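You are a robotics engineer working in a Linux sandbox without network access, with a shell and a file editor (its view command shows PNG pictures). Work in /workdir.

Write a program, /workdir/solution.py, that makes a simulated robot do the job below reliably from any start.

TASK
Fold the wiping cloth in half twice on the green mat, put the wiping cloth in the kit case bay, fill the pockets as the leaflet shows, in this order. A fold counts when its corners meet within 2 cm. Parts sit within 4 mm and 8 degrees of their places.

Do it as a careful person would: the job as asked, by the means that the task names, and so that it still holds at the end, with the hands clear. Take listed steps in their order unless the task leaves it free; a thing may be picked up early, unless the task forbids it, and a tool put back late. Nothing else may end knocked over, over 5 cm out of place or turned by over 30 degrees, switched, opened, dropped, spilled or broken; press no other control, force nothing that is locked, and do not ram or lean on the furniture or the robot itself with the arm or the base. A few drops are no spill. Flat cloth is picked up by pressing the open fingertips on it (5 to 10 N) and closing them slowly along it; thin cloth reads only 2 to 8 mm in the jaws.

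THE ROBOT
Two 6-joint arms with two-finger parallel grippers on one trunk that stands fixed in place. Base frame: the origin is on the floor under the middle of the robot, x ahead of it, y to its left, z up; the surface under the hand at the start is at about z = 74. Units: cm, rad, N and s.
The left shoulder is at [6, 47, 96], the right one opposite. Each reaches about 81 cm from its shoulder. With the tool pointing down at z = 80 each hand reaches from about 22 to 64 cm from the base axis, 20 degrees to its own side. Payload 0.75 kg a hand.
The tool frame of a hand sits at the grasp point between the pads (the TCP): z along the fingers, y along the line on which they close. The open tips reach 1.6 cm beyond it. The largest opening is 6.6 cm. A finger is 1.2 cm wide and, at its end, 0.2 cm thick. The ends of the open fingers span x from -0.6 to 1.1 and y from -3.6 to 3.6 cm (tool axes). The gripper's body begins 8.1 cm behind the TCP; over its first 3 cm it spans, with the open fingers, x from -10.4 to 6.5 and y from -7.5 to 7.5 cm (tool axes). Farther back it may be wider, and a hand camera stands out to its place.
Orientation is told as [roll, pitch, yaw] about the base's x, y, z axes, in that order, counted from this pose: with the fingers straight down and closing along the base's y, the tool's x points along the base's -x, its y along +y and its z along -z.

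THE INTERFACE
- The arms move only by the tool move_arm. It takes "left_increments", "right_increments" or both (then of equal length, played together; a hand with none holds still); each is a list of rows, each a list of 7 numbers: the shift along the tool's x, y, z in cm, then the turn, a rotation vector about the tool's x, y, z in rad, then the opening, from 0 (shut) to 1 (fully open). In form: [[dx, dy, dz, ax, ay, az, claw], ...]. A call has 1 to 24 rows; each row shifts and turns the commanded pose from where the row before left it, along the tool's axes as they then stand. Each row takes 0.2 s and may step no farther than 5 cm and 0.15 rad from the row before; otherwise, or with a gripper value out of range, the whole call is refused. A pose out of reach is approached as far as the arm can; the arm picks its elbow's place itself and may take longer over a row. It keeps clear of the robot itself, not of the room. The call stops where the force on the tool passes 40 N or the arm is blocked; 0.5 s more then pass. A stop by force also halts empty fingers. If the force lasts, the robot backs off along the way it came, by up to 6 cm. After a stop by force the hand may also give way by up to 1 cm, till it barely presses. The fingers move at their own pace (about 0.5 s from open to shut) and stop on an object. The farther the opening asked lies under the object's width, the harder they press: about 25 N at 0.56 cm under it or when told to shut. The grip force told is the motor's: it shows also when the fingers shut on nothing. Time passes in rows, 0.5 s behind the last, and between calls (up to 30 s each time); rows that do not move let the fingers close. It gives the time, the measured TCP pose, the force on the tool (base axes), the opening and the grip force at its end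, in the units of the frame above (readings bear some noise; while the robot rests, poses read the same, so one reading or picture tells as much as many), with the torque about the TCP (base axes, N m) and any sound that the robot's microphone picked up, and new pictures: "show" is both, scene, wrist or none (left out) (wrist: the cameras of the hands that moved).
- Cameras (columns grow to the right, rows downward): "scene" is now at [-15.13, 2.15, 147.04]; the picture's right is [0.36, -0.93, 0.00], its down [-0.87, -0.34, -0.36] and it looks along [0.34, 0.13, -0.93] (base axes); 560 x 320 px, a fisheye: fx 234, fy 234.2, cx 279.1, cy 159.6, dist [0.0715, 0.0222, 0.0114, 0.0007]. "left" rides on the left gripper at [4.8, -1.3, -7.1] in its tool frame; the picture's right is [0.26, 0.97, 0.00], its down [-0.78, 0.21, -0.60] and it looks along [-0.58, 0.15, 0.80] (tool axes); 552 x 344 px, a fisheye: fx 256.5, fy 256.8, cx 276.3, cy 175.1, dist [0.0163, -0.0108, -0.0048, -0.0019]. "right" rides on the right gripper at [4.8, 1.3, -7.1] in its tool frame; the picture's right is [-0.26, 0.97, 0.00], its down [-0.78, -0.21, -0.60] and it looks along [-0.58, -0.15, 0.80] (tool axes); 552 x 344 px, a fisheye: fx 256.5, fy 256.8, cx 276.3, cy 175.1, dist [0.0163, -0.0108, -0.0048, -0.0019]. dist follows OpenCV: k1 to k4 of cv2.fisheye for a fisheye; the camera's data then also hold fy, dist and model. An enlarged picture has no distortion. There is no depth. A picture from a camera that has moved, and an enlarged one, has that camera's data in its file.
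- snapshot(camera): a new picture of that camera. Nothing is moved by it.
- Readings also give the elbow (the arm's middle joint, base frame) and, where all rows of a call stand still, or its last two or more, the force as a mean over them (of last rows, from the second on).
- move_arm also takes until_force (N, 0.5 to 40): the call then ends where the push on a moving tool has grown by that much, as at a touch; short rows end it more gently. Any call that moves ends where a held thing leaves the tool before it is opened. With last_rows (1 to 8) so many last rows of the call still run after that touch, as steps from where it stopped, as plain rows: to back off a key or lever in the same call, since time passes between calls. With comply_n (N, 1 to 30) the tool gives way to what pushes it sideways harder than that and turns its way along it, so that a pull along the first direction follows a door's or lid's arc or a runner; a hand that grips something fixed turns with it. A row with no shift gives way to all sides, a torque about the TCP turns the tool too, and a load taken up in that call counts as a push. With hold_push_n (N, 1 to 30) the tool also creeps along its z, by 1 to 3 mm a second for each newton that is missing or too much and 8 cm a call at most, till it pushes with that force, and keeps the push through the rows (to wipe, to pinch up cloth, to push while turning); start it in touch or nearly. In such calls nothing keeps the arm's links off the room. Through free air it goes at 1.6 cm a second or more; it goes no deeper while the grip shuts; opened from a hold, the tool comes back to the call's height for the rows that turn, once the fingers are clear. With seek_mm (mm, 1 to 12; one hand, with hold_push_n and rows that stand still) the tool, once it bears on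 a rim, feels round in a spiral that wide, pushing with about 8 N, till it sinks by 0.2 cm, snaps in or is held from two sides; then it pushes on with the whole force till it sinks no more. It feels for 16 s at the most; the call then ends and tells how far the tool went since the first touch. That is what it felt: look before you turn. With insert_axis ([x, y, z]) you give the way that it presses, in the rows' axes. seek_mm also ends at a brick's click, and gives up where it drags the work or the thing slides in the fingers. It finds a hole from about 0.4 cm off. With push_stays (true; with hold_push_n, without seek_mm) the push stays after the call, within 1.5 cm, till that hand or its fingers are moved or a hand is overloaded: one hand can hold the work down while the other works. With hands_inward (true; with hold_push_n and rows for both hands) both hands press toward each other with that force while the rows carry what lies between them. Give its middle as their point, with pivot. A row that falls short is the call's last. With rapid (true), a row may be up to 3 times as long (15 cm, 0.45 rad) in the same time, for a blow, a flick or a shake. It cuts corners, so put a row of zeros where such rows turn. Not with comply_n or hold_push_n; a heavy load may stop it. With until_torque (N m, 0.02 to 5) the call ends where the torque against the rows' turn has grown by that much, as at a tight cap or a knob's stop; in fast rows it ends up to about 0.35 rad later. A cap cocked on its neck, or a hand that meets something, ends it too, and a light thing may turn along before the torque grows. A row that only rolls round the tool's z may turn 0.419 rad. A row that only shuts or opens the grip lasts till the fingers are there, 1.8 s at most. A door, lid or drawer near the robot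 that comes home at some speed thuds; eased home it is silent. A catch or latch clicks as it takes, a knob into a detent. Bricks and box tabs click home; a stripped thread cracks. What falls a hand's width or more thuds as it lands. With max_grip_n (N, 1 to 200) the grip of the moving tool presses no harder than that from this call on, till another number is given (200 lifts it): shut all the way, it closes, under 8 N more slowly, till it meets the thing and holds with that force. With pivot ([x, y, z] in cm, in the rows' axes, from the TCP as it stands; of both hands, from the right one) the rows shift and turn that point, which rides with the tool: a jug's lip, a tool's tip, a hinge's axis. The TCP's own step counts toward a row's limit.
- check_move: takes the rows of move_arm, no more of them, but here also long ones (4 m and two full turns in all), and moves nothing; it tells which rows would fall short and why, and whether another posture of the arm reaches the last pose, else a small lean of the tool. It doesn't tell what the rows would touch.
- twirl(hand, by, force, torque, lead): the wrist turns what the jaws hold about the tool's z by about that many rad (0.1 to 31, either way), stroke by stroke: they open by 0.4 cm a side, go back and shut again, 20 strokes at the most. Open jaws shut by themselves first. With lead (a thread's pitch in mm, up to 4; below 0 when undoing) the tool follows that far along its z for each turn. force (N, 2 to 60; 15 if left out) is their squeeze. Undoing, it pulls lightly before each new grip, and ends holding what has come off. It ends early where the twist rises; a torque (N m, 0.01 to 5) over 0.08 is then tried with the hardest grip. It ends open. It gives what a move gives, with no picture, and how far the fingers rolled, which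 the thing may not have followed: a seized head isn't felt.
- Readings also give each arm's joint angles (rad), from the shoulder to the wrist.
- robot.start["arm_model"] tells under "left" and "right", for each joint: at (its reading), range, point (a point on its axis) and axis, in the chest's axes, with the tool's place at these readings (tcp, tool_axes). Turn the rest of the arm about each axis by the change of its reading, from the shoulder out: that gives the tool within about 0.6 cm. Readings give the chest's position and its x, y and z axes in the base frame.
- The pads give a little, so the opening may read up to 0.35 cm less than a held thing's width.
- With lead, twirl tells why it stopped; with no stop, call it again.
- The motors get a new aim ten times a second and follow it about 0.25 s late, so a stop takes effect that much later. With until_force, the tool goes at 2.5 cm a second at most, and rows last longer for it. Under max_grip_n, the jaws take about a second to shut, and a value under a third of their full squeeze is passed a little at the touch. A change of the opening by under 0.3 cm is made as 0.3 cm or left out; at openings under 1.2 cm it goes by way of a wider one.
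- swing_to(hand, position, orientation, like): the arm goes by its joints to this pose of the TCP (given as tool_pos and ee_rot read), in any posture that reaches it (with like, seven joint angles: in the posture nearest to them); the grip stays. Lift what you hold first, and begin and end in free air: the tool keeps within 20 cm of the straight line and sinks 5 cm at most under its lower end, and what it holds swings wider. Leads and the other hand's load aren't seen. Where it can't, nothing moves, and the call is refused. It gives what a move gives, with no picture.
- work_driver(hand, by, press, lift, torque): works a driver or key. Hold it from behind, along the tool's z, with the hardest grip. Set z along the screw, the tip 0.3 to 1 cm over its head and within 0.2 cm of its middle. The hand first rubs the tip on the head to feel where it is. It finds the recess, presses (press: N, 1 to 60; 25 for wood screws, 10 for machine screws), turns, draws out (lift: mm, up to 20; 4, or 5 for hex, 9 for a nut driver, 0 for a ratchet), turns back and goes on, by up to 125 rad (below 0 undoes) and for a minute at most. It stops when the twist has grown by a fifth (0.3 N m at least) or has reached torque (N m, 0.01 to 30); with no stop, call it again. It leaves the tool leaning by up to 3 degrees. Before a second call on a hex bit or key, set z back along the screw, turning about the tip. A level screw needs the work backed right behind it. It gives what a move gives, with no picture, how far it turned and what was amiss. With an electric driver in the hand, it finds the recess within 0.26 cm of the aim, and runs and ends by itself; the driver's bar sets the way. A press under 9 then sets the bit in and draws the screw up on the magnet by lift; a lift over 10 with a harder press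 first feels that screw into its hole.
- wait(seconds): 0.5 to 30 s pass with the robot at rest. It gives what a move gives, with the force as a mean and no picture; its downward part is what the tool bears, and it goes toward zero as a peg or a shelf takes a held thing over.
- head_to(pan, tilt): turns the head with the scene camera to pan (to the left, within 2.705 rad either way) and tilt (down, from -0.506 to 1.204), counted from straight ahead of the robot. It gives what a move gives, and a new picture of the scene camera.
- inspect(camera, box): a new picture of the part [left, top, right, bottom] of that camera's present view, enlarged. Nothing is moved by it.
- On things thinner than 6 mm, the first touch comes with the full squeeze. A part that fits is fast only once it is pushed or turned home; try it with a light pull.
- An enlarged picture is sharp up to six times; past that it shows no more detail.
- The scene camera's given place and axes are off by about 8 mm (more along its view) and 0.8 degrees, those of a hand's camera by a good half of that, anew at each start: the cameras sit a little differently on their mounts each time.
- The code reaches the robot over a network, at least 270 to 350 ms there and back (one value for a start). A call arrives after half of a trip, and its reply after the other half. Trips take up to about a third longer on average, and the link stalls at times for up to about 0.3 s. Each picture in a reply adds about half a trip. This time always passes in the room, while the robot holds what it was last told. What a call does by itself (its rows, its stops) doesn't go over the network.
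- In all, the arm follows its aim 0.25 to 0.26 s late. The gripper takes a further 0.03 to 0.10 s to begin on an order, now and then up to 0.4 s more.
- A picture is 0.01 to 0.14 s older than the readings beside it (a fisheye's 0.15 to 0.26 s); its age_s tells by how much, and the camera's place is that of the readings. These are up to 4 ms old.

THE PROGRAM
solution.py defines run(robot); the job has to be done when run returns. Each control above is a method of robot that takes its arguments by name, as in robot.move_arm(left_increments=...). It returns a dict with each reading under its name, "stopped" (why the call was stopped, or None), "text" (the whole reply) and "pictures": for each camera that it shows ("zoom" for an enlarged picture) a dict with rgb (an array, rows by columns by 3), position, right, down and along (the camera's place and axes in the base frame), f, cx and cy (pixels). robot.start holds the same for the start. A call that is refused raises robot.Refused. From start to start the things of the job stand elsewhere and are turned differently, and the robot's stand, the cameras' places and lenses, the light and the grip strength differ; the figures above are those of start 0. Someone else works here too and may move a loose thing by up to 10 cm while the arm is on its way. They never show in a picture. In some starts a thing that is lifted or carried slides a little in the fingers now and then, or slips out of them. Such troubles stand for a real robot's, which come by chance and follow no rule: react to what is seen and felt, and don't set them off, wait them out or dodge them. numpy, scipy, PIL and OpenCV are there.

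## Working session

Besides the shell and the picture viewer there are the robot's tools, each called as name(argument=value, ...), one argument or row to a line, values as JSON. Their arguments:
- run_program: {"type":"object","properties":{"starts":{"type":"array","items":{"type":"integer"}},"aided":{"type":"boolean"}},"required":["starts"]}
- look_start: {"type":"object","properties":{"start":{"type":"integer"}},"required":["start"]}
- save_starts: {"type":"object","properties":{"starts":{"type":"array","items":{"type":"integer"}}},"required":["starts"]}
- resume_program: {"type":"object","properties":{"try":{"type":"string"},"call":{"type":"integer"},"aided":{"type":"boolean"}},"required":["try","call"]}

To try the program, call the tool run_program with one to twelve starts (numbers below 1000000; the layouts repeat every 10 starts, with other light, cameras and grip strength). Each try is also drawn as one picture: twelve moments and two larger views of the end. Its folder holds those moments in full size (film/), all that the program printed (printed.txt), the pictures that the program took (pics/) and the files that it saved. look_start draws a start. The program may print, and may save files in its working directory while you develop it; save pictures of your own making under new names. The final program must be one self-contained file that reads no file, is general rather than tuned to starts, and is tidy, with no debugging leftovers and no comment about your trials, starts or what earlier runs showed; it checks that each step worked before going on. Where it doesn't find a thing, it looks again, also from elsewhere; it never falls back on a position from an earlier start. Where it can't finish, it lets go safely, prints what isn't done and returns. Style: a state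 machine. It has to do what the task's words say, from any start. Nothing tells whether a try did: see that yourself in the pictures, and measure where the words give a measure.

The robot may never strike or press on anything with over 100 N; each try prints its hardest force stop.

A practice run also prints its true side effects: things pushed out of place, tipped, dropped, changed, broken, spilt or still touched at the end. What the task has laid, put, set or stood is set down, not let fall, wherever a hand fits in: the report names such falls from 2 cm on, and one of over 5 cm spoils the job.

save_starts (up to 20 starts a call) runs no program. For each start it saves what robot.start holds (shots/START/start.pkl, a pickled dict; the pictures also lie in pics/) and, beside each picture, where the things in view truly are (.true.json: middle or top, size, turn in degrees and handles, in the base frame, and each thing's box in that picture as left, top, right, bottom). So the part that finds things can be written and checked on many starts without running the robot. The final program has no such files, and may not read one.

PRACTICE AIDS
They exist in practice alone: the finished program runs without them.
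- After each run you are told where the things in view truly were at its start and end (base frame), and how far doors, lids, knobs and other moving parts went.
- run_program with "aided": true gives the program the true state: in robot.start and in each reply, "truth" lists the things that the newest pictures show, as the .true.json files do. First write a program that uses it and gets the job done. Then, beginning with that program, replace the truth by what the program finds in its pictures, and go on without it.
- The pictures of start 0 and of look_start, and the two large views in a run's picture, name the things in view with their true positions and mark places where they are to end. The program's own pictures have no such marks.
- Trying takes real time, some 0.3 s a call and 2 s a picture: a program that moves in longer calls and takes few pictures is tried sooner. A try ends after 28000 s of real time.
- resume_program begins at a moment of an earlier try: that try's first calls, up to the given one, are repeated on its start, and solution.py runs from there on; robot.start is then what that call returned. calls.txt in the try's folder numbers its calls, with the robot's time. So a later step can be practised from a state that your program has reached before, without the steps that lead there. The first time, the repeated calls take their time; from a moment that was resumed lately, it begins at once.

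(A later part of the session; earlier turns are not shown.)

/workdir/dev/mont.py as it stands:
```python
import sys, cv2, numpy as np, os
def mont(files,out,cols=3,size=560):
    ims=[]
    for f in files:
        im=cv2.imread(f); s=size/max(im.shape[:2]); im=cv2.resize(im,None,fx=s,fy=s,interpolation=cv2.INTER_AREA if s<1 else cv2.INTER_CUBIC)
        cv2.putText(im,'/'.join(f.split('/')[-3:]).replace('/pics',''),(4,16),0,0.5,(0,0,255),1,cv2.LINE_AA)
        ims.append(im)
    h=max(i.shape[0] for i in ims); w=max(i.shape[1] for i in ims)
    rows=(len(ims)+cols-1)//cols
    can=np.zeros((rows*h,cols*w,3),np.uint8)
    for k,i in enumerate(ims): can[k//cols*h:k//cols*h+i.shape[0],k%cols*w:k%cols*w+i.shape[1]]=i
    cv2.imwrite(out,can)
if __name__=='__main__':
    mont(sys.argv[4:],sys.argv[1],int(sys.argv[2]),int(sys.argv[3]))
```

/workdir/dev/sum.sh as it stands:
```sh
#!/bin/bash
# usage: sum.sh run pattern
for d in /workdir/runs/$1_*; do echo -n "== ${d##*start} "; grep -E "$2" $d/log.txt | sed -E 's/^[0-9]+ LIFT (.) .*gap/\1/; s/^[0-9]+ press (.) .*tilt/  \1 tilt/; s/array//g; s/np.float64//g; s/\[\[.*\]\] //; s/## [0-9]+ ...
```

run_program(
  starts=[501,513,522,537,546,559,560,578,904,905,915,901],
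  aided=true,
)

```text
start 501: the program ran to its end; ended at 177 s after 83 calls; force stops 0; side effects: none; picture: runs/013_start501/film.png
truly, at the start (base frame, cm): wiping cloth middle [48.6, -0.1, 74.1], its own corners [[30.6, 15.3, 74.1], [33.2, -16.9, 74.1], [65.5, -14.9, 74.1], [62.9, 17.3, 74.1]], 100% lying open; green mat top [48.5, 0.0, 74.0], turned -90.0 degrees; kit case bay top [41.4, -34.6, 74.4], turned -110.0 degrees; kit case middle [46.9, -36.6, 76.0], turned -110.0 degrees; air duster can middle [58.2, 45.7, 78.8], turned 67.0 degrees; swab tube middle [27.6, 26.1, 78.2], turned 11.0 degrees; solvent bottle middle [38.5, 38.1, 78.2], turned -166.0 degrees; grease stick middle [49.1, 36.4, 77.7], turned -159.0 degrees; wipes box middle [48.0, 29.0, 76.9], turned 17.0 degrees; ferrule cleaner middle [68.4, 27.1, 78.0], turned -70.0 degrees; eye loupe middle [55.3, 38.1, 76.5], turned -148.0 degrees; dust cap pot middle [63.0, 27.1, 76.5], turned -57.0 degrees
truly, at the end (base frame, cm): wiping cloth middle [41.4, -31.4, 76.2], its own corners [[38.6, -16.9, 75.1], [37.3, -31.1, 74.7], [41.4, -29.8, 74.5], [42.0, -17.9, 75.5]], 36% lying open; green mat top [48.5, 0.0, 74.0], turned -90.0 degrees; kit case bay top [41.3, -34.9, 74.4], turned -110.0 degrees; kit case middle [46.8, -36.8, 76.0], turned -110.0 degrees; swab tube middle [27.6, 26.1, 78.2], turned 11.0 degrees; solvent bottle middle [38.5, 38.1, 78.2], turned -166.0 degrees; grease stick middle [49.1, 36.4, 77.7], turned -159.0 degrees; wipes box middle [48.0, 29.0, 76.9], turned 17.0 degrees; ferrule cleaner middle [68.4, 27.1, 78.0], turned -70.0 degrees; eye loupe middle [55.3, 38.1, 76.5], turned -148.0 degrees; dust cap pot middle [63.0, 27.1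, 76.5], turned -57.0 degrees; black coax jumper middle [34.1, -59.0, 74.3]; black coax plug middle [42.7, -56.6, 74.7], turned 86.0 degrees; black coax plug middle [42.7, -61.4, 74.7], turned 85.0 degrees; yellow coax plug middle [50.3, -56.6, 74.7], turned -93.0 degrees; yellow coax plug middle [50.3, -61.4, 74.7], turned -91.0 degrees

start 513: the program ran to its end; ended at 180 s after 84 calls; force stops 0; side effects: none; picture: runs/013_start513/film.png
truly, at the start (base frame, cm): wiping cloth middle [39.8, 6.1, 74.1], its own corners [[24.2, 23.9, 74.1], [22.4, -8.4, 74.1], [54.5, -10.9, 74.1], [56.5, 21.3, 74.1]], 100% lying open; green mat top [43.5, 5.0, 74.0], turned -90.0 degrees; kit case bay top [40.2, -36.2, 74.4], turned -89.0 degrees; kit case middle [46.1, -36.1, 76.0], turned -89.0 degrees; air duster can middle [51.9, 37.9, 78.8], turned -20.0 degrees; swab tube middle [30.0, 34.2, 78.2], turned 108.0 degrees; solvent bottle middle [65.4, 30.3, 78.2], turned 106.0 degrees; grease stick middle [59.5, 32.2, 77.7], turned -94.0 degrees; wipes box middle [35.8, 50.6, 76.9], turned -118.0 degrees; ferrule cleaner middle [23.8, 36.2, 78.0], turned 35.0 degrees; eye loupe middle [42.4, 40.3, 76.5], turned 45.0 degrees; dust cap pot middle [68.0, 43.4, 76.5], turned 7.0 degrees
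truly, at the end (base frame, cm): wiping cloth middle [39.7, -34.3, 75.5], its own corners [[48.8, -30.2, 74.5], [33.5, -24.0, 78.3], [39.7, -23.9, 78.1], [47.5, -30.5, 75.3]], 33% lying open; green mat top [43.5, 5.0, 74.0], turned -90.0 degrees; kit case bay top [40.2, -36.2, 74.4], turned -89.0 degrees; kit case middle [46.1, -36.1, 76.0], turned -89.0 degrees; air duster can middle [51.9, 37.9, 78.8], turned -20.0 degrees; swab tube middle [30.0, 34.2, 78.2], turned 108.0 degrees; solvent bottle middle [65.4, 30.3, 78.2], turned 106.0 degrees; grease stick middle [59.5, 32.2, 77.7], turned -94.0 degrees; wipes box middle [35.8, 50.6, 76.9], turned -118.0 degrees; ferrule cleaner middle [23.8, 36.2, 78.0], turned 35.0 degrees; eye loupe middle [42.4, 40.3, 76.5], turned 45.0 degrees; dust cap pot middle [68.0, 43.4, 76.5], turned 7.0 degrees; black coax jumper middle [29.1, -54.0, 74.3]; black coax plug middle [37.7, -56.4, 74.7], turned 85.0 degrees; black coax plug middle [37.7, -51.6, 74.7], turned 86.0 degrees; yellow coax plug middle [45.3, -56.4, 74.7], turned -91.0 degrees

start 522: the program ran to its end; ended at 177 s after 84 calls; force stops 0; side effects: none; picture: runs/013_start522/film.png
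truly, at the start (base frame, cm): wiping cloth middle [46.5, 2.5, 74.1], its own corners [[28.0, 17.2, 74.1], [31.8, -14.9, 74.1], [63.9, -11.7, 74.1], [60.1, 20.4, 74.1]], 100% lying open; green mat top [48.5, 0.0, 74.0], turned -90.0 degrees; kit case bay top [45.9, -32.8, 74.4], turned -87.0 degrees; kit case middle [51.8, -32.4, 76.0], turned -87.0 degrees; air duster can middle [33.8, 42.9, 78.8], turned 108.0 degrees; swab tube middle [44.9, 26.8, 78.2], turned 20.0 degrees; solvent bottle middle [50.8, 31.5, 78.2], turned 27.0 degrees; grease stick middle [67.7, 42.3, 77.7], turned 81.0 degrees; wipes box middle [47.7, 41.3, 76.9], turned -134.0 degrees; ferrule cleaner middle [68.7, 27.5, 78.0], turned 110.0 degrees; eye loupe middle [54.2, 44.1, 76.5], turned -32.0 degrees; dust cap pot middle [31.2, 31.9, 76.5], turned -146.0 degrees
truly, at the end (base frame, cm): wiping cloth middle [45.7, -32.2, 75.6], its own corners [[53.3, -23.2, 74.6], [50.8, -25.8, 74.5], [51.2, -27.0, 74.5], [53.3, -25.4, 74.5]], 26% lying open; green mat top [48.5, 0.0, 74.0], turned -90.0 degrees; kit case bay top [45.9, -32.8, 74.4], turned -87.0 degrees; kit case middle [51.8, -32.4, 76.0], turned -87.0 degrees; air duster can middle [33.8, 42.9, 78.8], turned 108.0 degrees; swab tube middle [44.9, 26.8, 78.2], turned 20.0 degrees; solvent bottle middle [50.8, 31.5, 78.2], turned 27.0 degrees; grease stick middle [67.7, 42.3, 77.7], turned 81.0 degrees; wipes box middle [47.7, 41.3, 76.9], turned -134.0 degrees; ferrule cleaner middle [68.7, 27.5, 78.0], turned 110.0 degrees; eye loupe middle [54.2, 44.1, 76.5], turned -32.0 degrees; dust cap pot middle [31.2, 31.9, 76.5], turned -146.0 degrees; black coax jumper middle [34.1, -59.0, 74.3]; black coax plug middle [42.7, -56.6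, 74.7], turned 86.0 degrees; black coax plug middle [42.7, -61.4, 74.7], turned 85.0 degrees; yellow coax plug middle [50.3, -56.6, 74.7], turned -93.0 degrees

start 537: the program ran to its end; ended at 180 s after 83 calls; force stops 0; side effects: none; picture: runs/013_start537/film.png
truly, at the start (base frame, cm): wiping cloth middle [43.6, 4.9, 74.1], its own corners [[25.6, 20.4, 74.1], [28.3, -11.9, 74.1], [60.5, -9.9, 74.1], [57.9, 22.3, 74.1]], 100% lying open; green mat top [43.5, 5.0, 74.0], turned -90.0 degrees; kit case bay top [32.6, -28.8, 74.4], turned -83.0 degrees; kit case middle [38.5, -28.1, 76.0], turned -83.0 degrees; air duster can middle [67.7, 31.7, 78.8], turned 178.0 degrees; swab tube middle [55.0, 39.2, 78.2], turned 94.0 degrees; solvent bottle middle [62.0, 41.6, 78.2], turned -97.0 degrees; grease stick middle [45.6, 43.5, 77.7], turned -135.0 degrees; wipes box middle [23.9, 32.2, 76.9], turned 119.0 degrees; ferrule cleaner middle [22.7, 38.9, 78.0], turned 66.0 degrees; eye loupe middle [36.2, 40.8, 76.5], turned 111.0 degrees; dust cap pot middle [40.3, 29.4, 76.5], turned 153.0 degrees; leaflet middle [71.1, -24.3, 87.3], turned -90.0 degrees
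truly, at the end (base frame, cm): wiping cloth middle [31.8, -28.1, 75.2], its own corners [[36.0, -16.9, 74.8], [31.7, -18.3, 74.5], [35.9, -19.4, 74.5], [37.3, -18.6, 74.7]], 28% lying open; green mat top [43.5, 5.0, 74.0], turned -90.0 degrees; kit case bay top [32.6, -28.8, 74.4], turned -83.0 degrees; kit case middle [38.5, -28.1, 76.0], turned -83.0 degrees; air duster can middle [67.7, 31.7, 78.8], turned 178.0 degrees; swab tube middle [55.0, 39.2, 78.2], turned 94.0 degrees; solvent bottle middle [62.0, 41.6, 78.2], turned -97.0 degrees; grease stick middle [45.6, 43.5, 77.7], turned -135.0 degrees; wipes box middle [23.9, 32.2, 76.9], turned 119.0 degrees; ferrule cleaner middle [22.7, 38.9, 78.0], turned 66.0 degrees; eye loupe middle [36.2, 40.8, 76.5], turned 111.0 degrees; dust cap pot middle [40.3, 29.4, 76.5], turned 153.0 degrees; black coax jumper middle [29.1, -54.0, 74.3]; black coax plug middle [37.7, -56.4, 74.7], turned 85.0 degrees; black coax plug middle [37.7, -51.6, 74.7], turned 86.0 degrees; yellow coax plug middle [45.3, -56.4, 74.7], turned -91.0 degrees

start 546: the program ran to its end; ended at 180 s after 84 calls; force stops 0; side effects: none; picture: runs/013_start546/film.png
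truly, at the start (base frame, cm): wiping cloth middle [43.2, 8.7, 74.1], its own corners [[24.7, 23.4, 74.1], [28.5, -8.7, 74.1], [60.6, -5.5, 74.1], [56.8, 26.6, 74.1]], 100% lying open; green mat top [43.5, 5.0, 74.0], turned -90.0 degrees; kit case bay top [38.0, -32.7, 74.4], turned -91.0 degrees; kit case middle [43.9, -32.9, 76.0], turned -91.0 degrees; air duster can middle [29.5, 54.3, 78.8], turned -9.0 degrees; swab tube middle [46.2, 38.1, 78.2], turned -157.0 degrees; solvent bottle middle [63.3, 42.7, 78.2], turned -18.0 degrees; grease stick middle [50.5, 29.3, 77.7], turned -138.0 degrees; wipes box middle [54.2, 36.0, 76.9], turned -44.0 degrees; ferrule cleaner middle [27.6, 42.9, 78.0], turned -79.0 degrees; eye loupe middle [36.3, 33.0, 76.5], turned 168.0 degrees; dust cap pot middle [27.9, 32.9, 76.5], turned 120.0 degrees
truly, at the end (base frame, cm): wiping cloth middle [38.6, -33.0, 75.5], its own corners [[48.0, -25.3, 74.5], [43.8, -24.7, 74.5], [47.9, -28.9, 74.5], [45.3, -26.5, 74.5]], 25% lying open; green mat top [43.5, 5.0, 74.0], turned -90.0 degrees; kit case bay top [38.0, -32.7, 74.4], turned -91.0 degrees; kit case middle [43.9, -32.9, 76.0], turned -91.0 degrees; air duster can middle [29.5, 54.3, 78.8], turned -9.0 degrees; swab tube middle [46.2, 38.1, 78.2], turned -157.0 degrees; solvent bottle middle [63.3, 42.7, 78.2], turned -18.0 degrees; grease stick middle [50.5, 29.3, 77.7], turned -138.0 degrees; wipes box middle [54.2, 36.0, 76.9], turned -44.0 degrees; ferrule cleaner middle [27.6, 42.9, 78.0], turned -79.0 degrees; eye loupe middle [36.3, 33.0, 76.5], turned 168.0 degrees; dust cap pot middle [27.9, 32.9, 76.5], turned 120.0 degrees; black coax jumper middle [29.1, -54.0, 74.3]; black coax plug middle [37.7, -56.4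, 74.7], turned 85.0 degrees; black coax plug middle [37.7, -51.6, 74.7], turned 86.0 degrees; yellow coax plug middle [45.3, -56.4, 74.7], turned -91.0 degrees

start 559: the program ran to its end; ended at 178 s after 84 calls; force stops 0; side effects: none; picture: runs/013_start559/film.png
truly, at the start (base frame, cm): wiping cloth middle [44.6, -0.9, 74.1], its own corners [[30.2, 17.8, 74.1], [26.3, -14.3, 74.1], [58.3, -18.8, 74.1], [62.2, 13.3, 74.1]], 100% lying open; green mat top [48.5, 0.0, 74.0], turned -90.0 degrees; kit case bay top [42.6, -38.0, 74.4], turned -76.0 degrees; kit case middle [48.4, -36.5, 76.0], turned -76.0 degrees; air duster can middle [40.0, 27.9, 78.8], turned 179.0 degrees; swab tube middle [34.0, 39.7, 78.2], turned -139.0 degrees; solvent bottle middle [31.2, 33.3, 78.2], turned 16.0 degrees; grease stick middle [50.8, 37.9, 77.7], turned -91.0 degrees; wipes box middle [58.6, 46.1, 76.9], turned -178.0 degrees; ferrule cleaner middle [54.2, 30.2, 78.0], turned -49.0 degrees; eye loupe middle [75.5, 21.2, 76.5], turned -29.0 degrees; dust cap pot middle [40.5, 35.8, 76.5], turned -48.0 degrees
truly, at the end (base frame, cm): wiping cloth middle [39.6, -34.5, 76.0], its own corners [[49.3, -30.7, 74.5], [32.3, -24.2, 74.4], [33.7, -22.8, 74.1], [44.5, -35.4, 75.7]], 34% lying open; green mat top [48.5, 0.0, 74.0], turned -90.0 degrees; kit case bay top [42.6, -38.0, 74.4], turned -76.0 degrees; kit case middle [48.4, -36.5, 76.0], turned -76.0 degrees; air duster can middle [40.0, 27.9, 78.8], turned 179.0 degrees; swab tube middle [34.0, 39.7, 78.2], turned -139.0 degrees; solvent bottle middle [31.2, 33.3, 78.2], turned 16.0 degrees; grease stick middle [50.8, 37.9, 77.7], turned -91.0 degrees; ferrule cleaner middle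 [54.2, 30.2, 78.0], turned -49.0 degrees; eye loupe middle [75.5, 21.2, 76.5], turned -29.0 degrees; dust cap pot middle [40.5, 35.8, 76.5], turned -48.0 degrees; black coax jumper middle [34.1, -59.0, 74.3]; black coax plug middle [42.7, -56.6, 74.7], turned 86.0 degrees; black coax plug middle [42.7, -61.4, 74.7], turned 85.0 degrees; yellow coax plug middle [50.3, -56.6, 74.7], turned -93.0 degrees; yellow coax plug middle [50.3, -61.4, 74.7], turned -91.0 degrees

start 560: the program ran to its end; ended at 172 s after 84 calls; force stops 0; side effects: none; picture: runs/013_start560/film.png
truly, at the start (base frame, cm): wiping cloth middle [48.6, 9.9, 74.1], its own corners [[30.6, 25.4, 74.1], [33.3, -6.9, 74.1], [65.5, -4.9, 74.1], [62.9, 27.3, 74.1]], 100% lying open; green mat top [48.5, 10.0, 74.0], turned -90.0 degrees; kit case bay top [52.5, -25.7, 74.4], turned 86.0 degrees; kit case middle [46.6, -25.3, 76.0], turned 86.0 degrees; air duster can middle [72.6, 31.2, 78.8], turned -16.0 degrees; swab tube middle [32.3, 37.9, 78.2], turned -21.0 degrees; solvent bottle middle [58.7, 54.8, 78.2], turned -72.0 degrees; grease stick middle [49.1, 57.6, 77.7], turned 135.0 degrees; wipes box middle [37.7, 56.0, 76.9], turned -66.0 degrees; ferrule cleaner middle [59.5, 42.1, 78.0], turned 2.0 degrees; eye loupe middle [31.7, 58.3, 76.5], turned 137.0 degrees; dust cap pot middle [51.2, 33.6, 76.5], turned 147.0 degrees
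truly, at the end (base frame, cm): wiping cloth middle [52.7, -28.3, 75.2], its own corners [[61.2, -18.7, 74.5], [57.5, -20.7, 74.5], [61.0, -23.0, 74.5], [61.6, -22.5, 74.7]], 27% lying open; green mat top [48.5, 10.0, 74.0], turned -90.0 degrees; kit case bay top [52.8, -27.2, 74.4], turned 86.0 degrees; kit case middle [46.9, -26.8, 76.0], turned 86.0 degrees; air duster can middle [72.6, 31.2, 78.8], turned -16.0 degrees; swab tube middle [32.3, 37.9, 78.2], turned -21.0 degrees; grease stick middle [49.1, 57.6, 77.7], turned 135.0 degrees; wipes box middle [37.7, 56.0, 76.9], turned -66.0 degrees; ferrule cleaner middle [59.5, 42.1, 78.0], turned 2.0 degrees; eye loupe middle [31.7, 58.3, 76.5], turned 137.0 degrees; dust cap pot middle [51.2, 33.6, 76.5], turned 147.0 degrees; black coax jumper middle [34.1, -49.0, 74.3]; black coax plug middle [42.7, -51.4, 74.7], turned 85.0 degrees; black coax plug middle [42.7, -46.6, 74.7], turned 86.0 degrees; aerial board middle [40.0, -75.0, 76.1], turned -90.0 degrees; yellow coax plug middle [50.3, -51.4, 74.7], turned -91.0 degrees

start 578: the program ran to its end; ended at 168 s after 83 calls; force stops 0; side effects: none; picture: runs/013_start578/film.png
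truly, at the start (base frame, cm): wiping cloth middle [48.6, -0.1, 74.1], its own corners [[30.6, 15.3, 74.1], [33.2, -16.9, 74.1], [65.5, -14.9, 74.1], [62.9, 17.3, 74.1]], 100% lying open; green mat top [48.5, 0.0, 74.0], turned -90.0 degrees; kit case bay top [41.8, -32.9, 74.4], turned -96.0 degrees; kit case middle [47.6, -33.5, 76.0], turned -96.0 degrees; air duster can middle [44.8, 29.6, 78.8], turned 157.0 degrees; swab tube middle [57.2, 37.9, 78.2], turned 38.0 degrees; solvent bottle middle [71.9, 23.8, 78.2], turned -29.0 degrees; grease stick middle [65.0, 27.0, 77.7], turned -102.0 degrees; wipes box middle [45.1, 46.9, 76.9], turned 16.0 degrees; ferrule cleaner middle [29.2, 33.0, 78.0], turned -178.0 degrees; eye loupe middle [36.5, 38.9, 76.5], turned -155.0 degrees; dust cap pot middle [30.0, 27.2, 76.5], turned 41.0 degrees
truly, at the end (base frame, cm): wiping cloth middle [39.2, -39.3, 76.3], its own corners [[43.8, -28.9, 74.5], [36.9, -32.7, 74.6], [41.4, -34.2, 74.5], [42.2, -34.9, 74.5]], 26% lying open; green mat top [48.5, 0.0, 74.0], turned -90.0 degrees; kit case bay top [41.7, -33.1, 74.4], turned -96.0 degrees; kit case middle [47.6, -33.7, 76.0], turned -96.0 degrees; air duster can middle [44.8, 29.6, 78.8], turned 157.0 degrees; swab tube middle [57.2, 37.9, 78.2], turned 38.0 degrees; solvent bottle middle [71.9, 23.8, 78.2], turned -29.0 degrees; grease stick middle [65.0, 27.0, 77.7], turned -102.0 degrees; wipes box middle [45.1, 46.9, 76.9], turned 16.0 degrees; ferrule cleaner middle [29.2, 33.0, 78.0], turned -178.0 degrees; eye loupe middle [36.5, 38.9, 76.5], turned -155.0 degrees; dust cap pot middle [30.0, 27.2, 76.5], turned 41.0 degrees; black coax jumper middle [34.1, -59.0, 74.3]; black coax plug middle [42.7,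 -56.6, 74.7], turned 86.0 degrees; black coax plug middle [42.7, -61.4, 74.7], turned 85.0 degrees; yellow coax plug middle [50.3, -56.6, 74.7], turned -93.0 degrees

start 904: the program ran to its end; ended at 176 s after 82 calls; force stops 0; side effects: none; picture: runs/013_start904/film.png
truly, at the start (base frame, cm): wiping cloth middle [47.5, 5.6, 74.1], its own corners [[28.6, 19.7, 74.1], [33.4, -12.2, 74.1], [65.4, -8.0, 74.4], [60.6, 23.9, 74.1]], 100% lying open; green mat top [43.5, 5.0, 74.0], turned -90.0 degrees; kit case bay top [45.4, -33.8, 74.4], turned 98.0 degrees; kit case middle [39.5, -34.6, 76.0], turned 98.0 degrees; air duster can middle [30.9, 41.7, 78.8], turned 116.0 degrees; swab tube middle [68.8, 23.4, 78.2], turned -51.0 degrees; solvent bottle middle [59.4, 37.6, 78.2], turned 132.0 degrees; grease stick middle [23.5, 36.2, 77.7], turned 58.0 degrees; wipes box middle [29.0, 33.7, 76.9], turned -107.0 degrees; ferrule cleaner middle [35.6, 28.7, 78.0], turned -95.0 degrees; eye loupe middle [44.8, 30.7, 76.5], turned 34.0 degrees; dust cap pot middle [52.9, 41.4, 76.5], turned 78.0 degrees; leaflet middle [73.6, -22.4, 87.3], turned -92.0 degrees
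truly, at the end (base frame, cm): wiping cloth middle [48.0, 5.5, 74.2], its own corners [[31.7, 20.7, 74.1], [34.3, -11.4, 74.1], [63.8, -8.9, 74.1], [60.3, 23.1, 74.1]], 94% lying open; green mat top [43.5, 5.0, 74.0], turned -90.0 degrees; kit case bay top [45.4, -33.8, 74.4], turned 98.0 degrees; kit case middle [39.5, -34.6, 76.0], turned 98.0 degrees; air duster can middle [30.9, 41.7, 78.8], turned 116.0 degrees; swab tube middle [68.8, 23.4, 78.2], turned -51.0 degrees; solvent bottle middle [59.4, 37.6, 78.2], turned 132.0 degrees; grease stick middle [23.5, 36.2, 77.7], turned 58.0 degrees; wipes box middle [29.0, 33.7, 76.9], turned -107.0 degrees; ferrule cleaner middle [35.6, 28.7, 78.0], turned -95.0 degrees; eye loupe middle [44.8, 30.7, 76.5], turned 34.0 degrees; dust cap pot middle [52.9, 41.4, 76.5], turned 78.0 degrees; leaflet middle [73.1, -22.4, 87.3], turned -91.0 degrees; yellow coax plug middle [45.3, -51.6, 74.7], turned -93.0 degrees; black coax plug middle [37.7, -51.6, 74.7], turned 86.0 degrees

start 905: the program ran to its end; ended at 172 s after 82 calls; force stops 0; side effects: none; picture: runs/013_start905/film.png
truly, at the start (base frame, cm): wiping cloth middle [51.0, 3.8, 74.1], its own corners [[34.1, 20.3, 74.1], [34.7, -12.0, 74.1], [67.0, -12.1, 74.1], [66.5, 20.2, 74.1]], 100% lying open; green mat top [48.5, 0.0, 74.0], turned -90.0 degrees; kit case bay top [45.5, -30.7, 74.4], turned -175.0 degrees; kit case middle [46.0, -36.6, 76.0], turned -175.0 degrees; air duster can middle [63.5, 35.5, 78.8], turned 47.0 degrees; swab tube middle [46.2, 27.2, 78.2], turned -122.0 degrees; solvent bottle middle [68.9, 28.1, 78.2], turned 156.0 degrees; grease stick middle [70.5, 36.6, 77.7], turned -84.0 degrees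; wipes box middle [50.7, 36.4, 76.9], turned 174.0 degrees; ferrule cleaner middle [32.8, 40.3, 78.0], turned -67.0 degrees; eye loupe middle [73.7, 21.3, 76.5], turned -116.0 degrees; dust cap pot middle [35.2, 29.7, 76.5], turned 148.0 degrees; leaflet middle [80.3, -11.3, 87.3], turned -92.0 degrees; black coax plug middle [42.7, -56.6, 74.7], turned 86.0 degrees; yellow coax plug middle [50.3, -56.6, 74.7], turned -93.0 degrees
truly, at the end (base frame, cm): wiping cloth middle [48.4, 2.7, 74.1], its own corners [[33.9, 20.1, 74.1], [31.4, -11.9, 74.1], [63.1, -14.0, 74.1], [63.9, 18.3, 74.1]], 100% lying open; green mat top [48.5, 0.0, 74.0], turned -90.0 degrees; kit case bay top [45.5, -30.7, 74.4], turned -175.0 degrees; kit case middle [46.0, -36.6, 76.0], turned -175.0 degrees; air duster can middle [63.5, 35.5, 78.8], turned 47.0 degrees; swab tube middle [46.2, 27.2, 78.2], turned -122.0 degrees; solvent bottle middle [68.9, 28.1, 78.2], turned 156.0 degrees; grease stick middle [70.5, 36.6, 77.7], turned -84.0 degrees; wipes box middle [50.7, 36.4, 76.9], turned 174.0 degrees; ferrule cleaner middle [32.8, 40.3, 78.0], turned -67.0 degrees; eye loupe middle [73.7, 21.3, 76.5], turned -116.0 degrees; dust cap pot middle [35.2, 29.7, 76.5], turned 148.0 degrees; leaflet middle [80.3, -11.3, 87.3], turned -92.0 degrees

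start 915: the program ran to its end; ended at 176 s after 82 calls; force stops 0; side effects: none; picture: runs/013_start915/film.png
truly, at the start (base frame, cm): wiping cloth middle [51.0, 3.8, 74.1], its own corners [[34.1, 20.3, 74.1], [34.7, -12.0, 74.1], [67.0, -12.1, 74.1], [66.5, 20.2, 74.1]], 100% lying open; green mat top [48.5, 0.0, 74.0], turned -90.0 degrees; kit case bay top [45.5, -30.7, 74.4], turned -175.0 degrees; kit case middle [46.0, -36.6, 76.0], turned -175.0 degrees; air duster can middle [63.5, 35.5, 78.8], turned 47.0 degrees; swab tube middle [46.2, 27.2, 78.2], turned -122.0 degrees; solvent bottle middle [68.9, 28.1, 78.2], turned 156.0 degrees; grease stick middle [70.5, 36.6, 77.7], turned -84.0 degrees; wipes box middle [50.7, 36.4, 76.9], turned 174.0 degrees; ferrule cleaner middle [32.8, 40.3, 78.0], turned -67.0 degrees; eye loupe middle [73.7, 21.3, 76.5], turned -116.0 degrees; dust cap pot middle [35.2, 29.7, 76.5], turned 148.0 degrees; leaflet middle [80.3, -11.3, 87.3], turned -92.0 degrees
truly, at the end (base frame, cm): wiping cloth middle [52.3, 3.4, 74.1], its own corners [[35.3, 19.5, 74.1], [37.1, -12.6, 74.1], [68.5, -11.7, 74.1], [66.2, 20.4, 74.1]], 100% lying open; green mat top [48.5, 0.0, 74.0], turned -90.0 degrees; kit case bay top [45.5, -30.7, 74.4], turned -175.0 degrees; kit case middle [46.0, -36.6, 76.0], turned -175.0 degrees; air duster can middle [63.5, 35.5, 78.8], turned 47.0 degrees; swab tube middle [46.2, 27.2, 78.2], turned -122.0 degrees; solvent bottle middle [68.9, 28.1, 78.2], turned 156.0 degrees; grease stick middle [70.5, 36.6, 77.7], turned -84.0 degrees; wipes box middle [50.7, 36.4, 76.9], turned 174.0 degrees; ferrule cleaner middle [32.8, 40.3, 78.0], turned -67.0 degrees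; eye loupe middle [73.7, 21.3, 76.5], turned -116.0 degrees; dust cap pot middle [35.2, 29.7, 76.5], turned 148.0 degrees; leaflet middle [80.3, -11.3, 87.3], turned -92.0 degrees

start 901: the program ran to its end; ended at 174 s after 82 calls; force stops 0; side effects: none; picture: runs/013_start901/film.png
truly, at the start (base frame, cm): wiping cloth middle [48.6, -0.1, 74.1], its own corners [[30.6, 15.4, 74.1], [33.3, -16.9, 74.1], [65.5, -14.9, 74.1], [62.9, 17.3, 74.1]], 100% lying open; green mat top [48.5, 0.0, 74.0], turned -90.0 degrees; kit case bay top [41.4, -34.6, 74.4], turned -110.0 degrees; kit case middle [46.9, -36.6, 76.0], turned -110.0 degrees; air duster can middle [58.2, 45.7, 78.8], turned 67.0 degrees; swab tube middle [27.5, 26.1, 78.2], turned 12.0 degrees; solvent bottle middle [38.4, 38.1, 78.2], turned -166.0 degrees; grease stick middle [49.1, 36.4, 77.7], turned -159.0 degrees; wipes box middle [48.0, 29.0, 76.9], turned 17.0 degrees; ferrule cleaner middle [68.4, 27.1, 78.0], turned -70.0 degrees; eye loupe middle [55.3, 38.1, 76.5], turned -148.0 degrees; dust cap pot middle [63.0, 27.2, 76.5], turned -57.0 degrees
truly, at the end (base frame, cm): wiping cloth middle [50.1, -0.6, 74.1], its own corners [[35.8, 17.8, 74.1], [32.2, -14.2, 74.1], [63.7, -18.3, 74.1], [67.0, 13.8, 74.1]], 100% lying open; green mat top [48.5, 0.0, 74.0], turned -90.0 degrees; kit case bay top [41.4, -34.6, 74.4], turned -110.0 degrees; kit case middle [46.9, -36.6, 76.0], turned -110.0 degrees; air duster can middle [58.2, 45.7, 78.8], turned 67.0 degrees; swab tube middle [27.5, 26.1, 78.2], turned 12.0 degrees; solvent bottle middle [38.4, 38.1, 78.2], turned -166.0 degrees; grease stick middle [49.1, 36.4, 77.7], turned -159.0 degrees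; wipes box middle [48.0, 29.0, 76.9], turned 17.0 degrees; ferrule cleaner middle [68.4, 27.1, 78.0], turned -70.0 degrees; eye loupe middle [55.3, 38.1, 76.5], turned -148.0 degrees; dust cap pot middle [63.0, 27.2, 76.5], turned -57.0 degrees; leaflet middle [80.2, -20.0, 87.3], turned -96.0 degrees; black coax plug middle [42.7, -56.6, 74.7], turned 86.0 degrees; yellow coax plug middle [50.3, -56.6, 74.7], turned -93.0 degrees
```

```bash
cd /workdir && dev/sum.sh 013 "VAR|## .*(fold|bay|laid2|hang2)|!!|LIFT|depth" 50 | grep -v "== 9"; for s in 901 904 905 915; do echo $s; grep TRY runs/013_start$s/log.txt; done; python3 dev/mont.py view/m.png 6 320 $(for s in 501 513 522 537; do ls runs/013_start$s/pics/*zoom.png | tail -n +7 | head -4;  ls runs/013_start$s/pics/*zoom.png | tail -n 3 | sed -n '1p;3p'; done)
```

```text
== 501 l 0.24 32.7 r 0.24 33.6  !! 38 move_arm None ['left hand out of reach, app | fold1 0.53 75.6 [ 0.5 2.5 31.8 31.8 32. 32. ] VAR 0.15 0  depth 4.40 l 0.68 5.0 r 0.0 25.1 | hang2 0.17 97.1 [0.8 1.7 3.2 3.5 4.5 4.9] | laid2 0.25 79.1 [ 1.9 4.7 7. 8.5 9.5 10.2] | fold2 0.26 78.7 [ 1.6 4.8 7.2 8.4 9.6 10.2]  depth 4.82 r 0.31 33.6 | bay 0.36 79.5 [ 3.6 4.3 12. 13.2 14. 14.3] 
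== 513 l 0.19 30.8 r 0.24 31.1 | fold1 0.53 75.6 [ 1.4 1.6 31.2 32.2 32.4 33.4] VAR 0.6 0  depth 4.42 l 0.37 3.9 r 0.0 24.1 | hang2 0.19 98.6 [ 3.8 5.4 6.2 7.9 8. 10.4] | laid2 0.3 78.7 [ 5.6 5.8 9.1 11.5 14.4 15.5] | fold2 0.33 77.9 [ 5.5 6. 9.5 13.2 13.3 15.6]  depth 4.66 r 0.31 9.1 | bay 0.33 78.3 [ 1.6 6.2 10.6 11.6 15.7 16.9] 
== 522 l 0.29 5.3 r 0.29 3.6  !! 38 move_arm None ['left hand out of reach, app | fold1 0.54 75.7 [ 0.7 1.9 31.6 31.9 31.9 32.3] VAR 0.15 0.7  depth 4.31 l 0.29 33.2 r 0.26 33.3 | hang2 0.14 99.1 [2. 2.3 3.3 3.6 5.3 6.8] | laid2 0.24 79.0 [1.6 1.8 1.9 2.5 3.2 3.3] | fold2 0.26 78.1 [1.6 1.9 2. 2.5 3.3 3.3]  depth 4.98 r 0.32 33.1 | bay 0.26 78.3 [1.3 2.2 2.5 2.6 3.6 4.3] 
== 537 l 0.3 4.3 r 0.24 32.9 | fold1 0.54 75.9 [ 1.6 2.8 30.9 32.3 32.4 33.8] VAR 0.6 0.6  depth 4.81 l 0.42 32.8 r 0.21 33.2 | hang2 0.15 98.9 [1.1 1.1 1.3 1.5 1.9 2.2]  !! 60 move_arm None ["left hand out of reach, app | laid2 0.24 82.5 [1.8 2.1 3.2 3.8 5.7 5.8]  !! 63 move_arm None ['left hand out of reach, app | fold2 0.3 77.3 [1.8 2.4 3.4 3.7 5.9 6.1]  depth 4.71 r 0.36 10.3 | bay 0.28 77.9 [1.6 2.1 2.5 4.3 4.5 5.6] 
== 546 l 0.14 29.0 r 0.23 29.4 | fold1 0.53 76.8 [ 2.2 2.6 31.2 32.3 32.3 33.5] VAR 0.15 0  depth 4.28 l 0.39 6.6 r 0.21 28.4 | hang2 0.15 99.8 [0.5 1.8 2. 5. 5.5 5.7] | laid2 0.24 78.8 [0.8 1.9 2.1 6. 6.7 6.8] | fold2 0.25 78.5 [0.8 1.8 1.9 6.1 6.7 6.8]  depth 5.11 r 0.39 29.3 | bay 0.25 78.8 [2.3 3. 3.5 3.6 4.2 5.9] 
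== 559 l 0.2 27.3 r 0.26 5.6  !! 38 move_arm None ['left hand out of reach, app | fold1 0.51 76.3 [ 1.5 3.3 30.2 30.3 31.8 32. ] VAR 0.6 0  depth 4.59 l 0.36 4.3 r 0.0 0.1 | hang2 0.17 98.9 [1.2 2.5 2.6 6.7 7.8 7.8] | laid2 0.25 78.3 [ 3.3 5.3 7.2 8.3 10.1 10.1] | fold2 0.28 78.6 [ 2.9 5.8 9.1 10.4 11.8 12.1]  depth 4.43 r 0.23 26.9 | bay 0.34 79.7 [ 2. 6.8 16.6 16.7 17.5 18.2] 
== 560 l 0.29 4.3 r 0.26 7.4 | fold1 0.54 75.7 [ 0.9 1.4 31.5 32.3 32.3 33.2] VAR 0.15 0.7  depth 4.59 l 0.31 4.4 r 0.19 33.7 | hang2 0.13 99.0 [2.2 2.9 3.1 4. 4.5 5.1] | laid2 0.25 78.5 [1.1 3.8 4.1 4.6 4.7 4.7] | fold2 0.28 77.5 [1.2 3.8 4.6 4.6 4.7 4.9]  depth 4.63 r 0.32 33.0 | bay 0.27 78.2 [0.8 3.8 4.2 4.2 4.3 4.5] 
== 578  !! 29 move_arm stopped in row 4 (right hand): the l 0.24 10.7 r 0.24 9.5  !! 39 move_arm None ['left hand out of reach, app | fold1 0.53 76.5 [ 2.5 2.8 29.5 31.9 32. 34.5] VAR 0.6 0.6  depth 4.88 l 0.34 5.3 r 0.0 0.1 | hang2 0.17 99.0 [1.7 3.3 4.8 7.2 7.5 7.9]  !! 61 move_arm None ["left hand out of reach, app | laid2 0.27 81.6 [ 4.7 4.9 6.4 6.4 8.7 11.3]  !! 64 move_arm None ['left hand out of reach, app | fold2 0.27 79.7 [ 4.8 4.8 6.4 7. 9.4 11.9]  depth 4.71 r 0.66 12.8 | bay 0.26 81.1 [1.1 4.7 5.7 5.8 6.2 7.9] 
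901
TRY 4.3 6 2 0 side [32.4 32.3] in [2.1 2.3 2.2 1.7] shear -0.3 [(0.26, 7), (0.23, 32)]
TRY 4.3 6 3.0 1 side [31.5 31.7] in [1.7 2.1 2.3 1.2] shear -0.6 [(0.26, 8), (0.55, 3)]
TRY 5.2 3 1.2 1 side [31.7 31.6] in [1.8 1.7 1.8 1.5] shear -0.2 [(0.26, 5), (0.29, 4)]
TRY 4.3 6 3.0 1 side [30.7 32. ] in [1.5 1.3 1.7 2. ] shear 0.2 [(0.26, 12), (0.23, 7)]
TRY 3.8 6 1.2 1 side [31.5 31.8] in [2.1 1.2 2.  1.5] shear 0.1 [(0.26, 7), (0.29, 7)]
TRY 5.2 3 2.0 0 side [30.6 32. ] in [1.3 1.1 1.7 2. ] shear -0.0 [(0.23, 32), (0.23, 32)]
904
TRY 4.3 6 2 0 side [32.3 32.3] in [3.9 1.8 2.2 1.2] shear 1.0 [(0.5, 3), (0.73, 8)]
TRY 4.3 10 2.0 0 side [28.8 31.2] in [-0.4  2.4  4.6  2.4] shear -1.0 [(0.67, 10), (0.22, 23)]
TRY 5.2 3 2.0 1 side [29.3 29.1] in [-0.1  2.7  1.7  0.9] shear -0.9 [(0.36, 6), (1.2, 4)]
TRY 3.8 3 1.2 1 side [29.2 29.5] in [-0.8  2.2  3.6  3. ] shear -1.0 [(0.22, 5), (0.28, 7)]
TRY 3.8 6 1.2 0 side [31.1 25.8] in [ 0.6  2.4  1.4 -0.9] shear -1.9 [(0.11, 1), (0.31, 3)]
TRY 3.8 6 3.0 1 side [31.3 29.6] in [ 2.   2.7  1.9 -0.2] shear -0.3 [(0.76, 5), (0.48, 5)]
905
TRY 4.3 6 2 0 side [32.4 32.3] in [4.3 1.4 1.4 2.8] shear 2.1 [(0.29, 5), (0.26, 4)]
TRY 3.8 10 2.0 0 side [27.5 32. ] in [-0.8  1.2  2.3  2.8] shear -1.0 [(0.32, 3), (0.32, 6)]
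TRY 5.2 3 1.2 1 side [28.  31.6] in [-1.  -0.8  1.7  2. ] shear 0.5 [(0.0, 7), (0.29, 8)]
TRY 3.8 6 1.2 1 side [29.6 31.8] in [-0.2  1.5  2.1  0.7] shear -1.2 [(0.86, 5), (0.22, 15)]
TRY 5.2 10 3.0 0 side [28.1 31.4] in [-0.9  2.   6.1  1.7] shear -1.9 [(0.48, 5), (0.22, 12)]
TRY 4.3 10 3.0 0 side [29.9 30.9] in [0.8 1.1 1.2 1.6] shear -0.1 [(0.38, 4), (0.22, 30)]
915
TRY 4.3 6 2 0 side [32.4 32.3] in [4.1 1.8 2.1 2.3] shear 1.2 [(0.53, 4), (0.72, 10)]
TRY 5.2 10 3.0 0 side [28.5 31.6] in [-0.   0.6  3.5  2. ] shear -0.5 [(0.27, 4), (0.23, 26)]
TRY 3.8 6 3.0 1 side [29.  31.5] in [-0.1  1.3  2.1  1.4] shear -0.6 [(0.27, 5), (0.84, 3)]
TRY 5.2 10 2.0 1 side [30.7 31.3] in [2.3 1.  2.2 0.9] shear 0.1 [(1.82, 4), (1.29, 5)]
TRY 5.2 3 2.0 1 side [30.2 31.4] in [0.9 1.6 2.1 1.9] shear -0.2 [(0.23, 11), (1.14, 5)]
TRY 5.2 6 3.0 1 side [30.8 31.3] in [1.8 1.5 2.6 1.6] shear -0.1 [(1.18, 4), (1.14, 4)]
```

View /workdir/view/m.png

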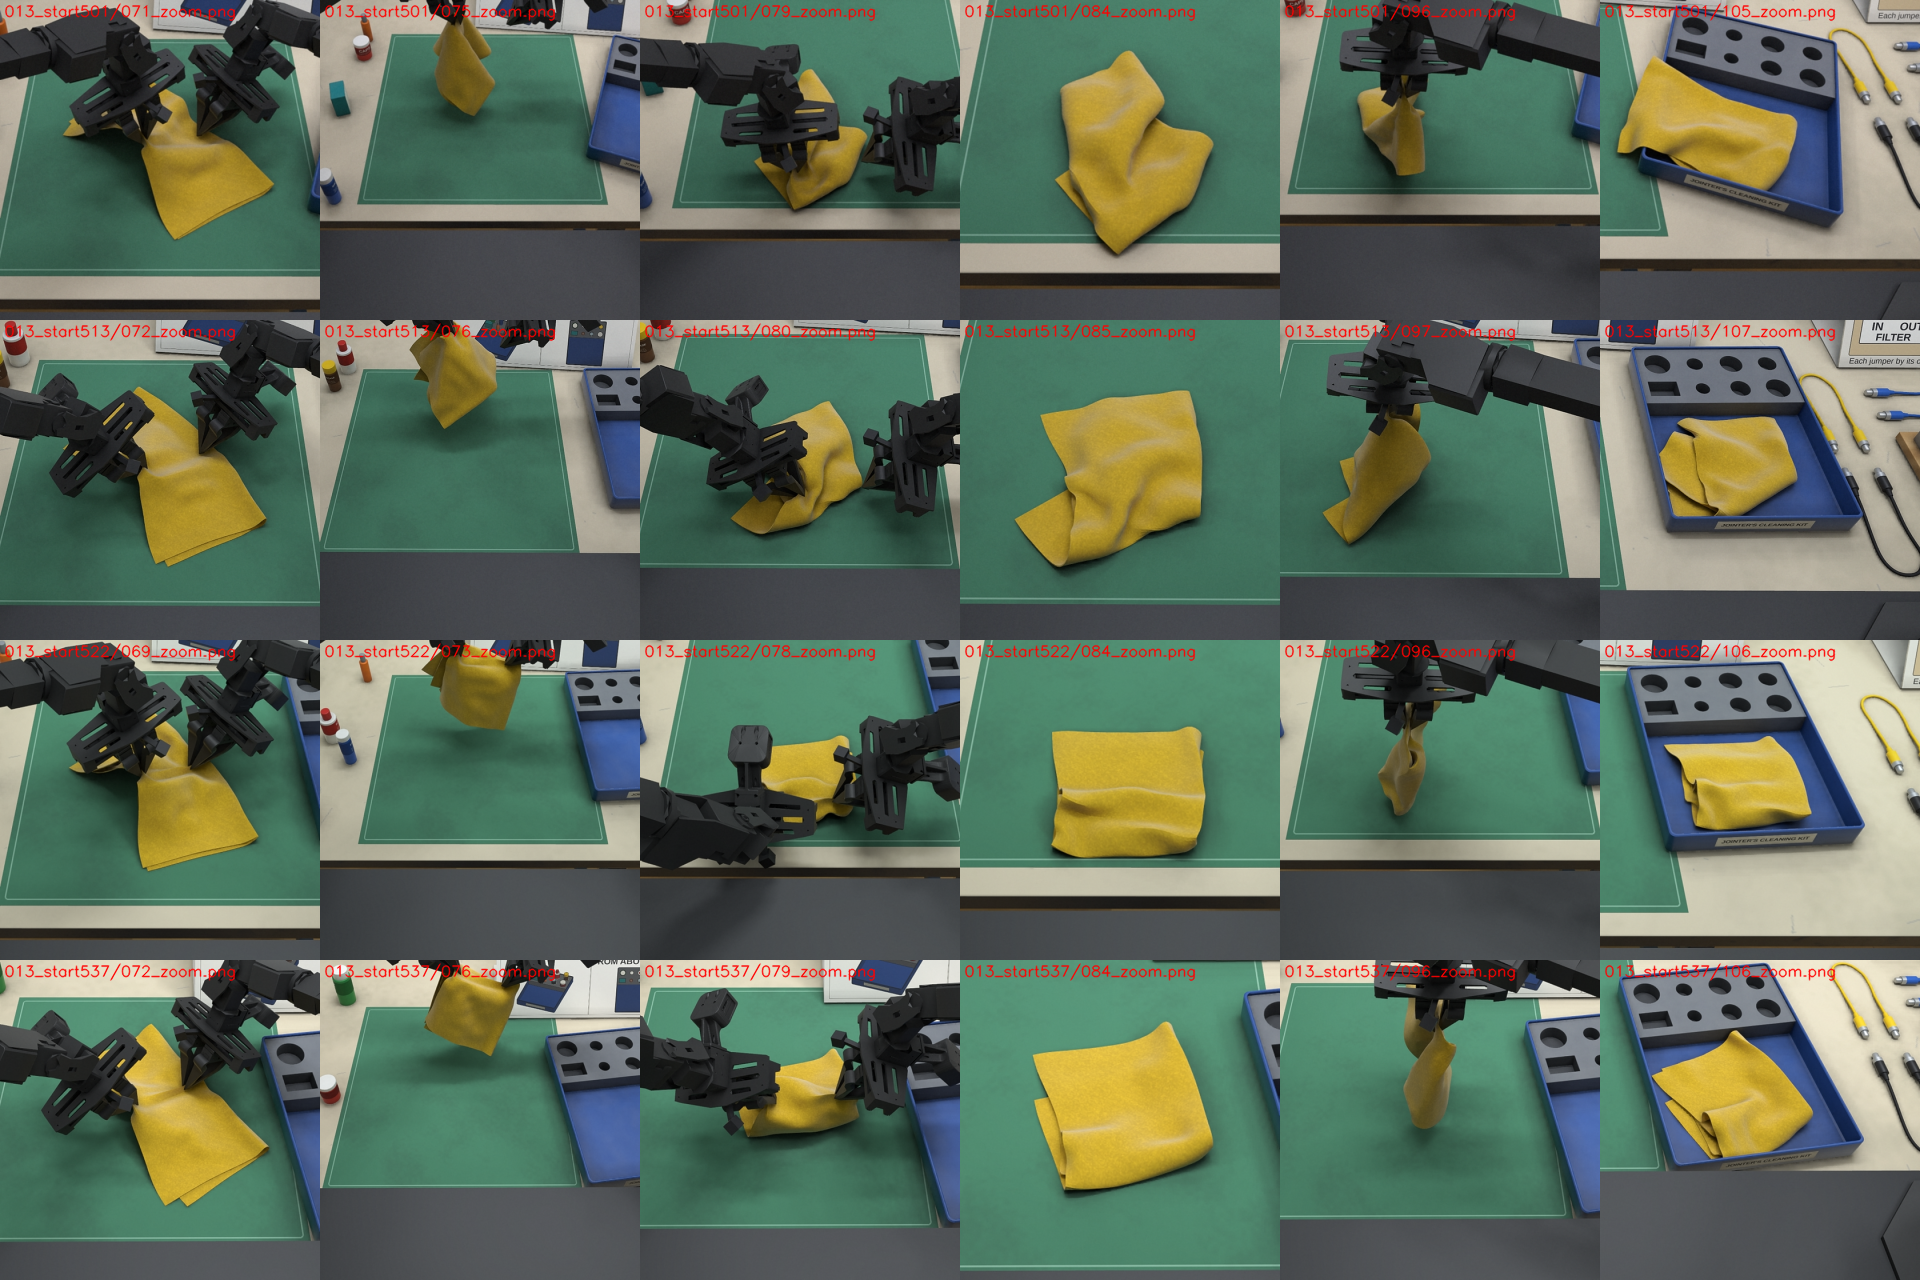

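```bash
cd /workdir && python3 dev/mont.py view/m.png 4 480 $(for s in 901 904 915; do ls runs/013_start$s/pics/*zoom.png | tail -n +2 | sed -n '1,3p;12p'; done); grep -B3 -m1 TRY runs/013_start9{01,15}/log.txt | cut -c1-200
```

```text
runs/013_start901/log.txt-28 press l [46.82 14.1  75.89] tilt [ 0.  -0.2] F [-2.5  1.9  9. ] Tx -0.03 gap 4.29 0.1
runs/013_start901/log.txt-28 press r [ 49.38 -13.49  76.07] tilt [0.3 0.2] F [-4.6 -4.3  8.8] Tx -0.23 gap 4.32 0.2
runs/013_start901/log.txt-   off [array([ 0.06, -0.25,  0.09]), array([0.3 , 0.43, 0.27])]
runs/013_start901/log.txt:TRY 4.3 6 2 0 side [32.4 32.3] in [2.1 2.3 2.2 1.7] shear -0.3 [(0.26, 7), (0.23, 32)]
--
runs/013_start915/log.txt-28 press l [50.5  18.03 75.96] tilt [ 0.6 -0.3] F [ 2.2 -2.3  9.7] Tx 0.09 gap 4.29 0.1
runs/013_start915/log.txt-28 press r [50.76 -9.97 76.08] tilt [-0.1  0.3] F [-3.  -1.7  9.1] Tx 0.08 gap 4.29 0.1
runs/013_start915/log.txt-   off [array([ 0.32, -0.22,  0.16]), array([0.1 , 0.08, 0.28])]
runs/013_start915/log.txt:TRY 4.3 6 2 0 side [32.4 32.3] in [4.1 1.8 2.1 2.3] shear 1.2 [(0.53, 4), (0.72, 10)]
```

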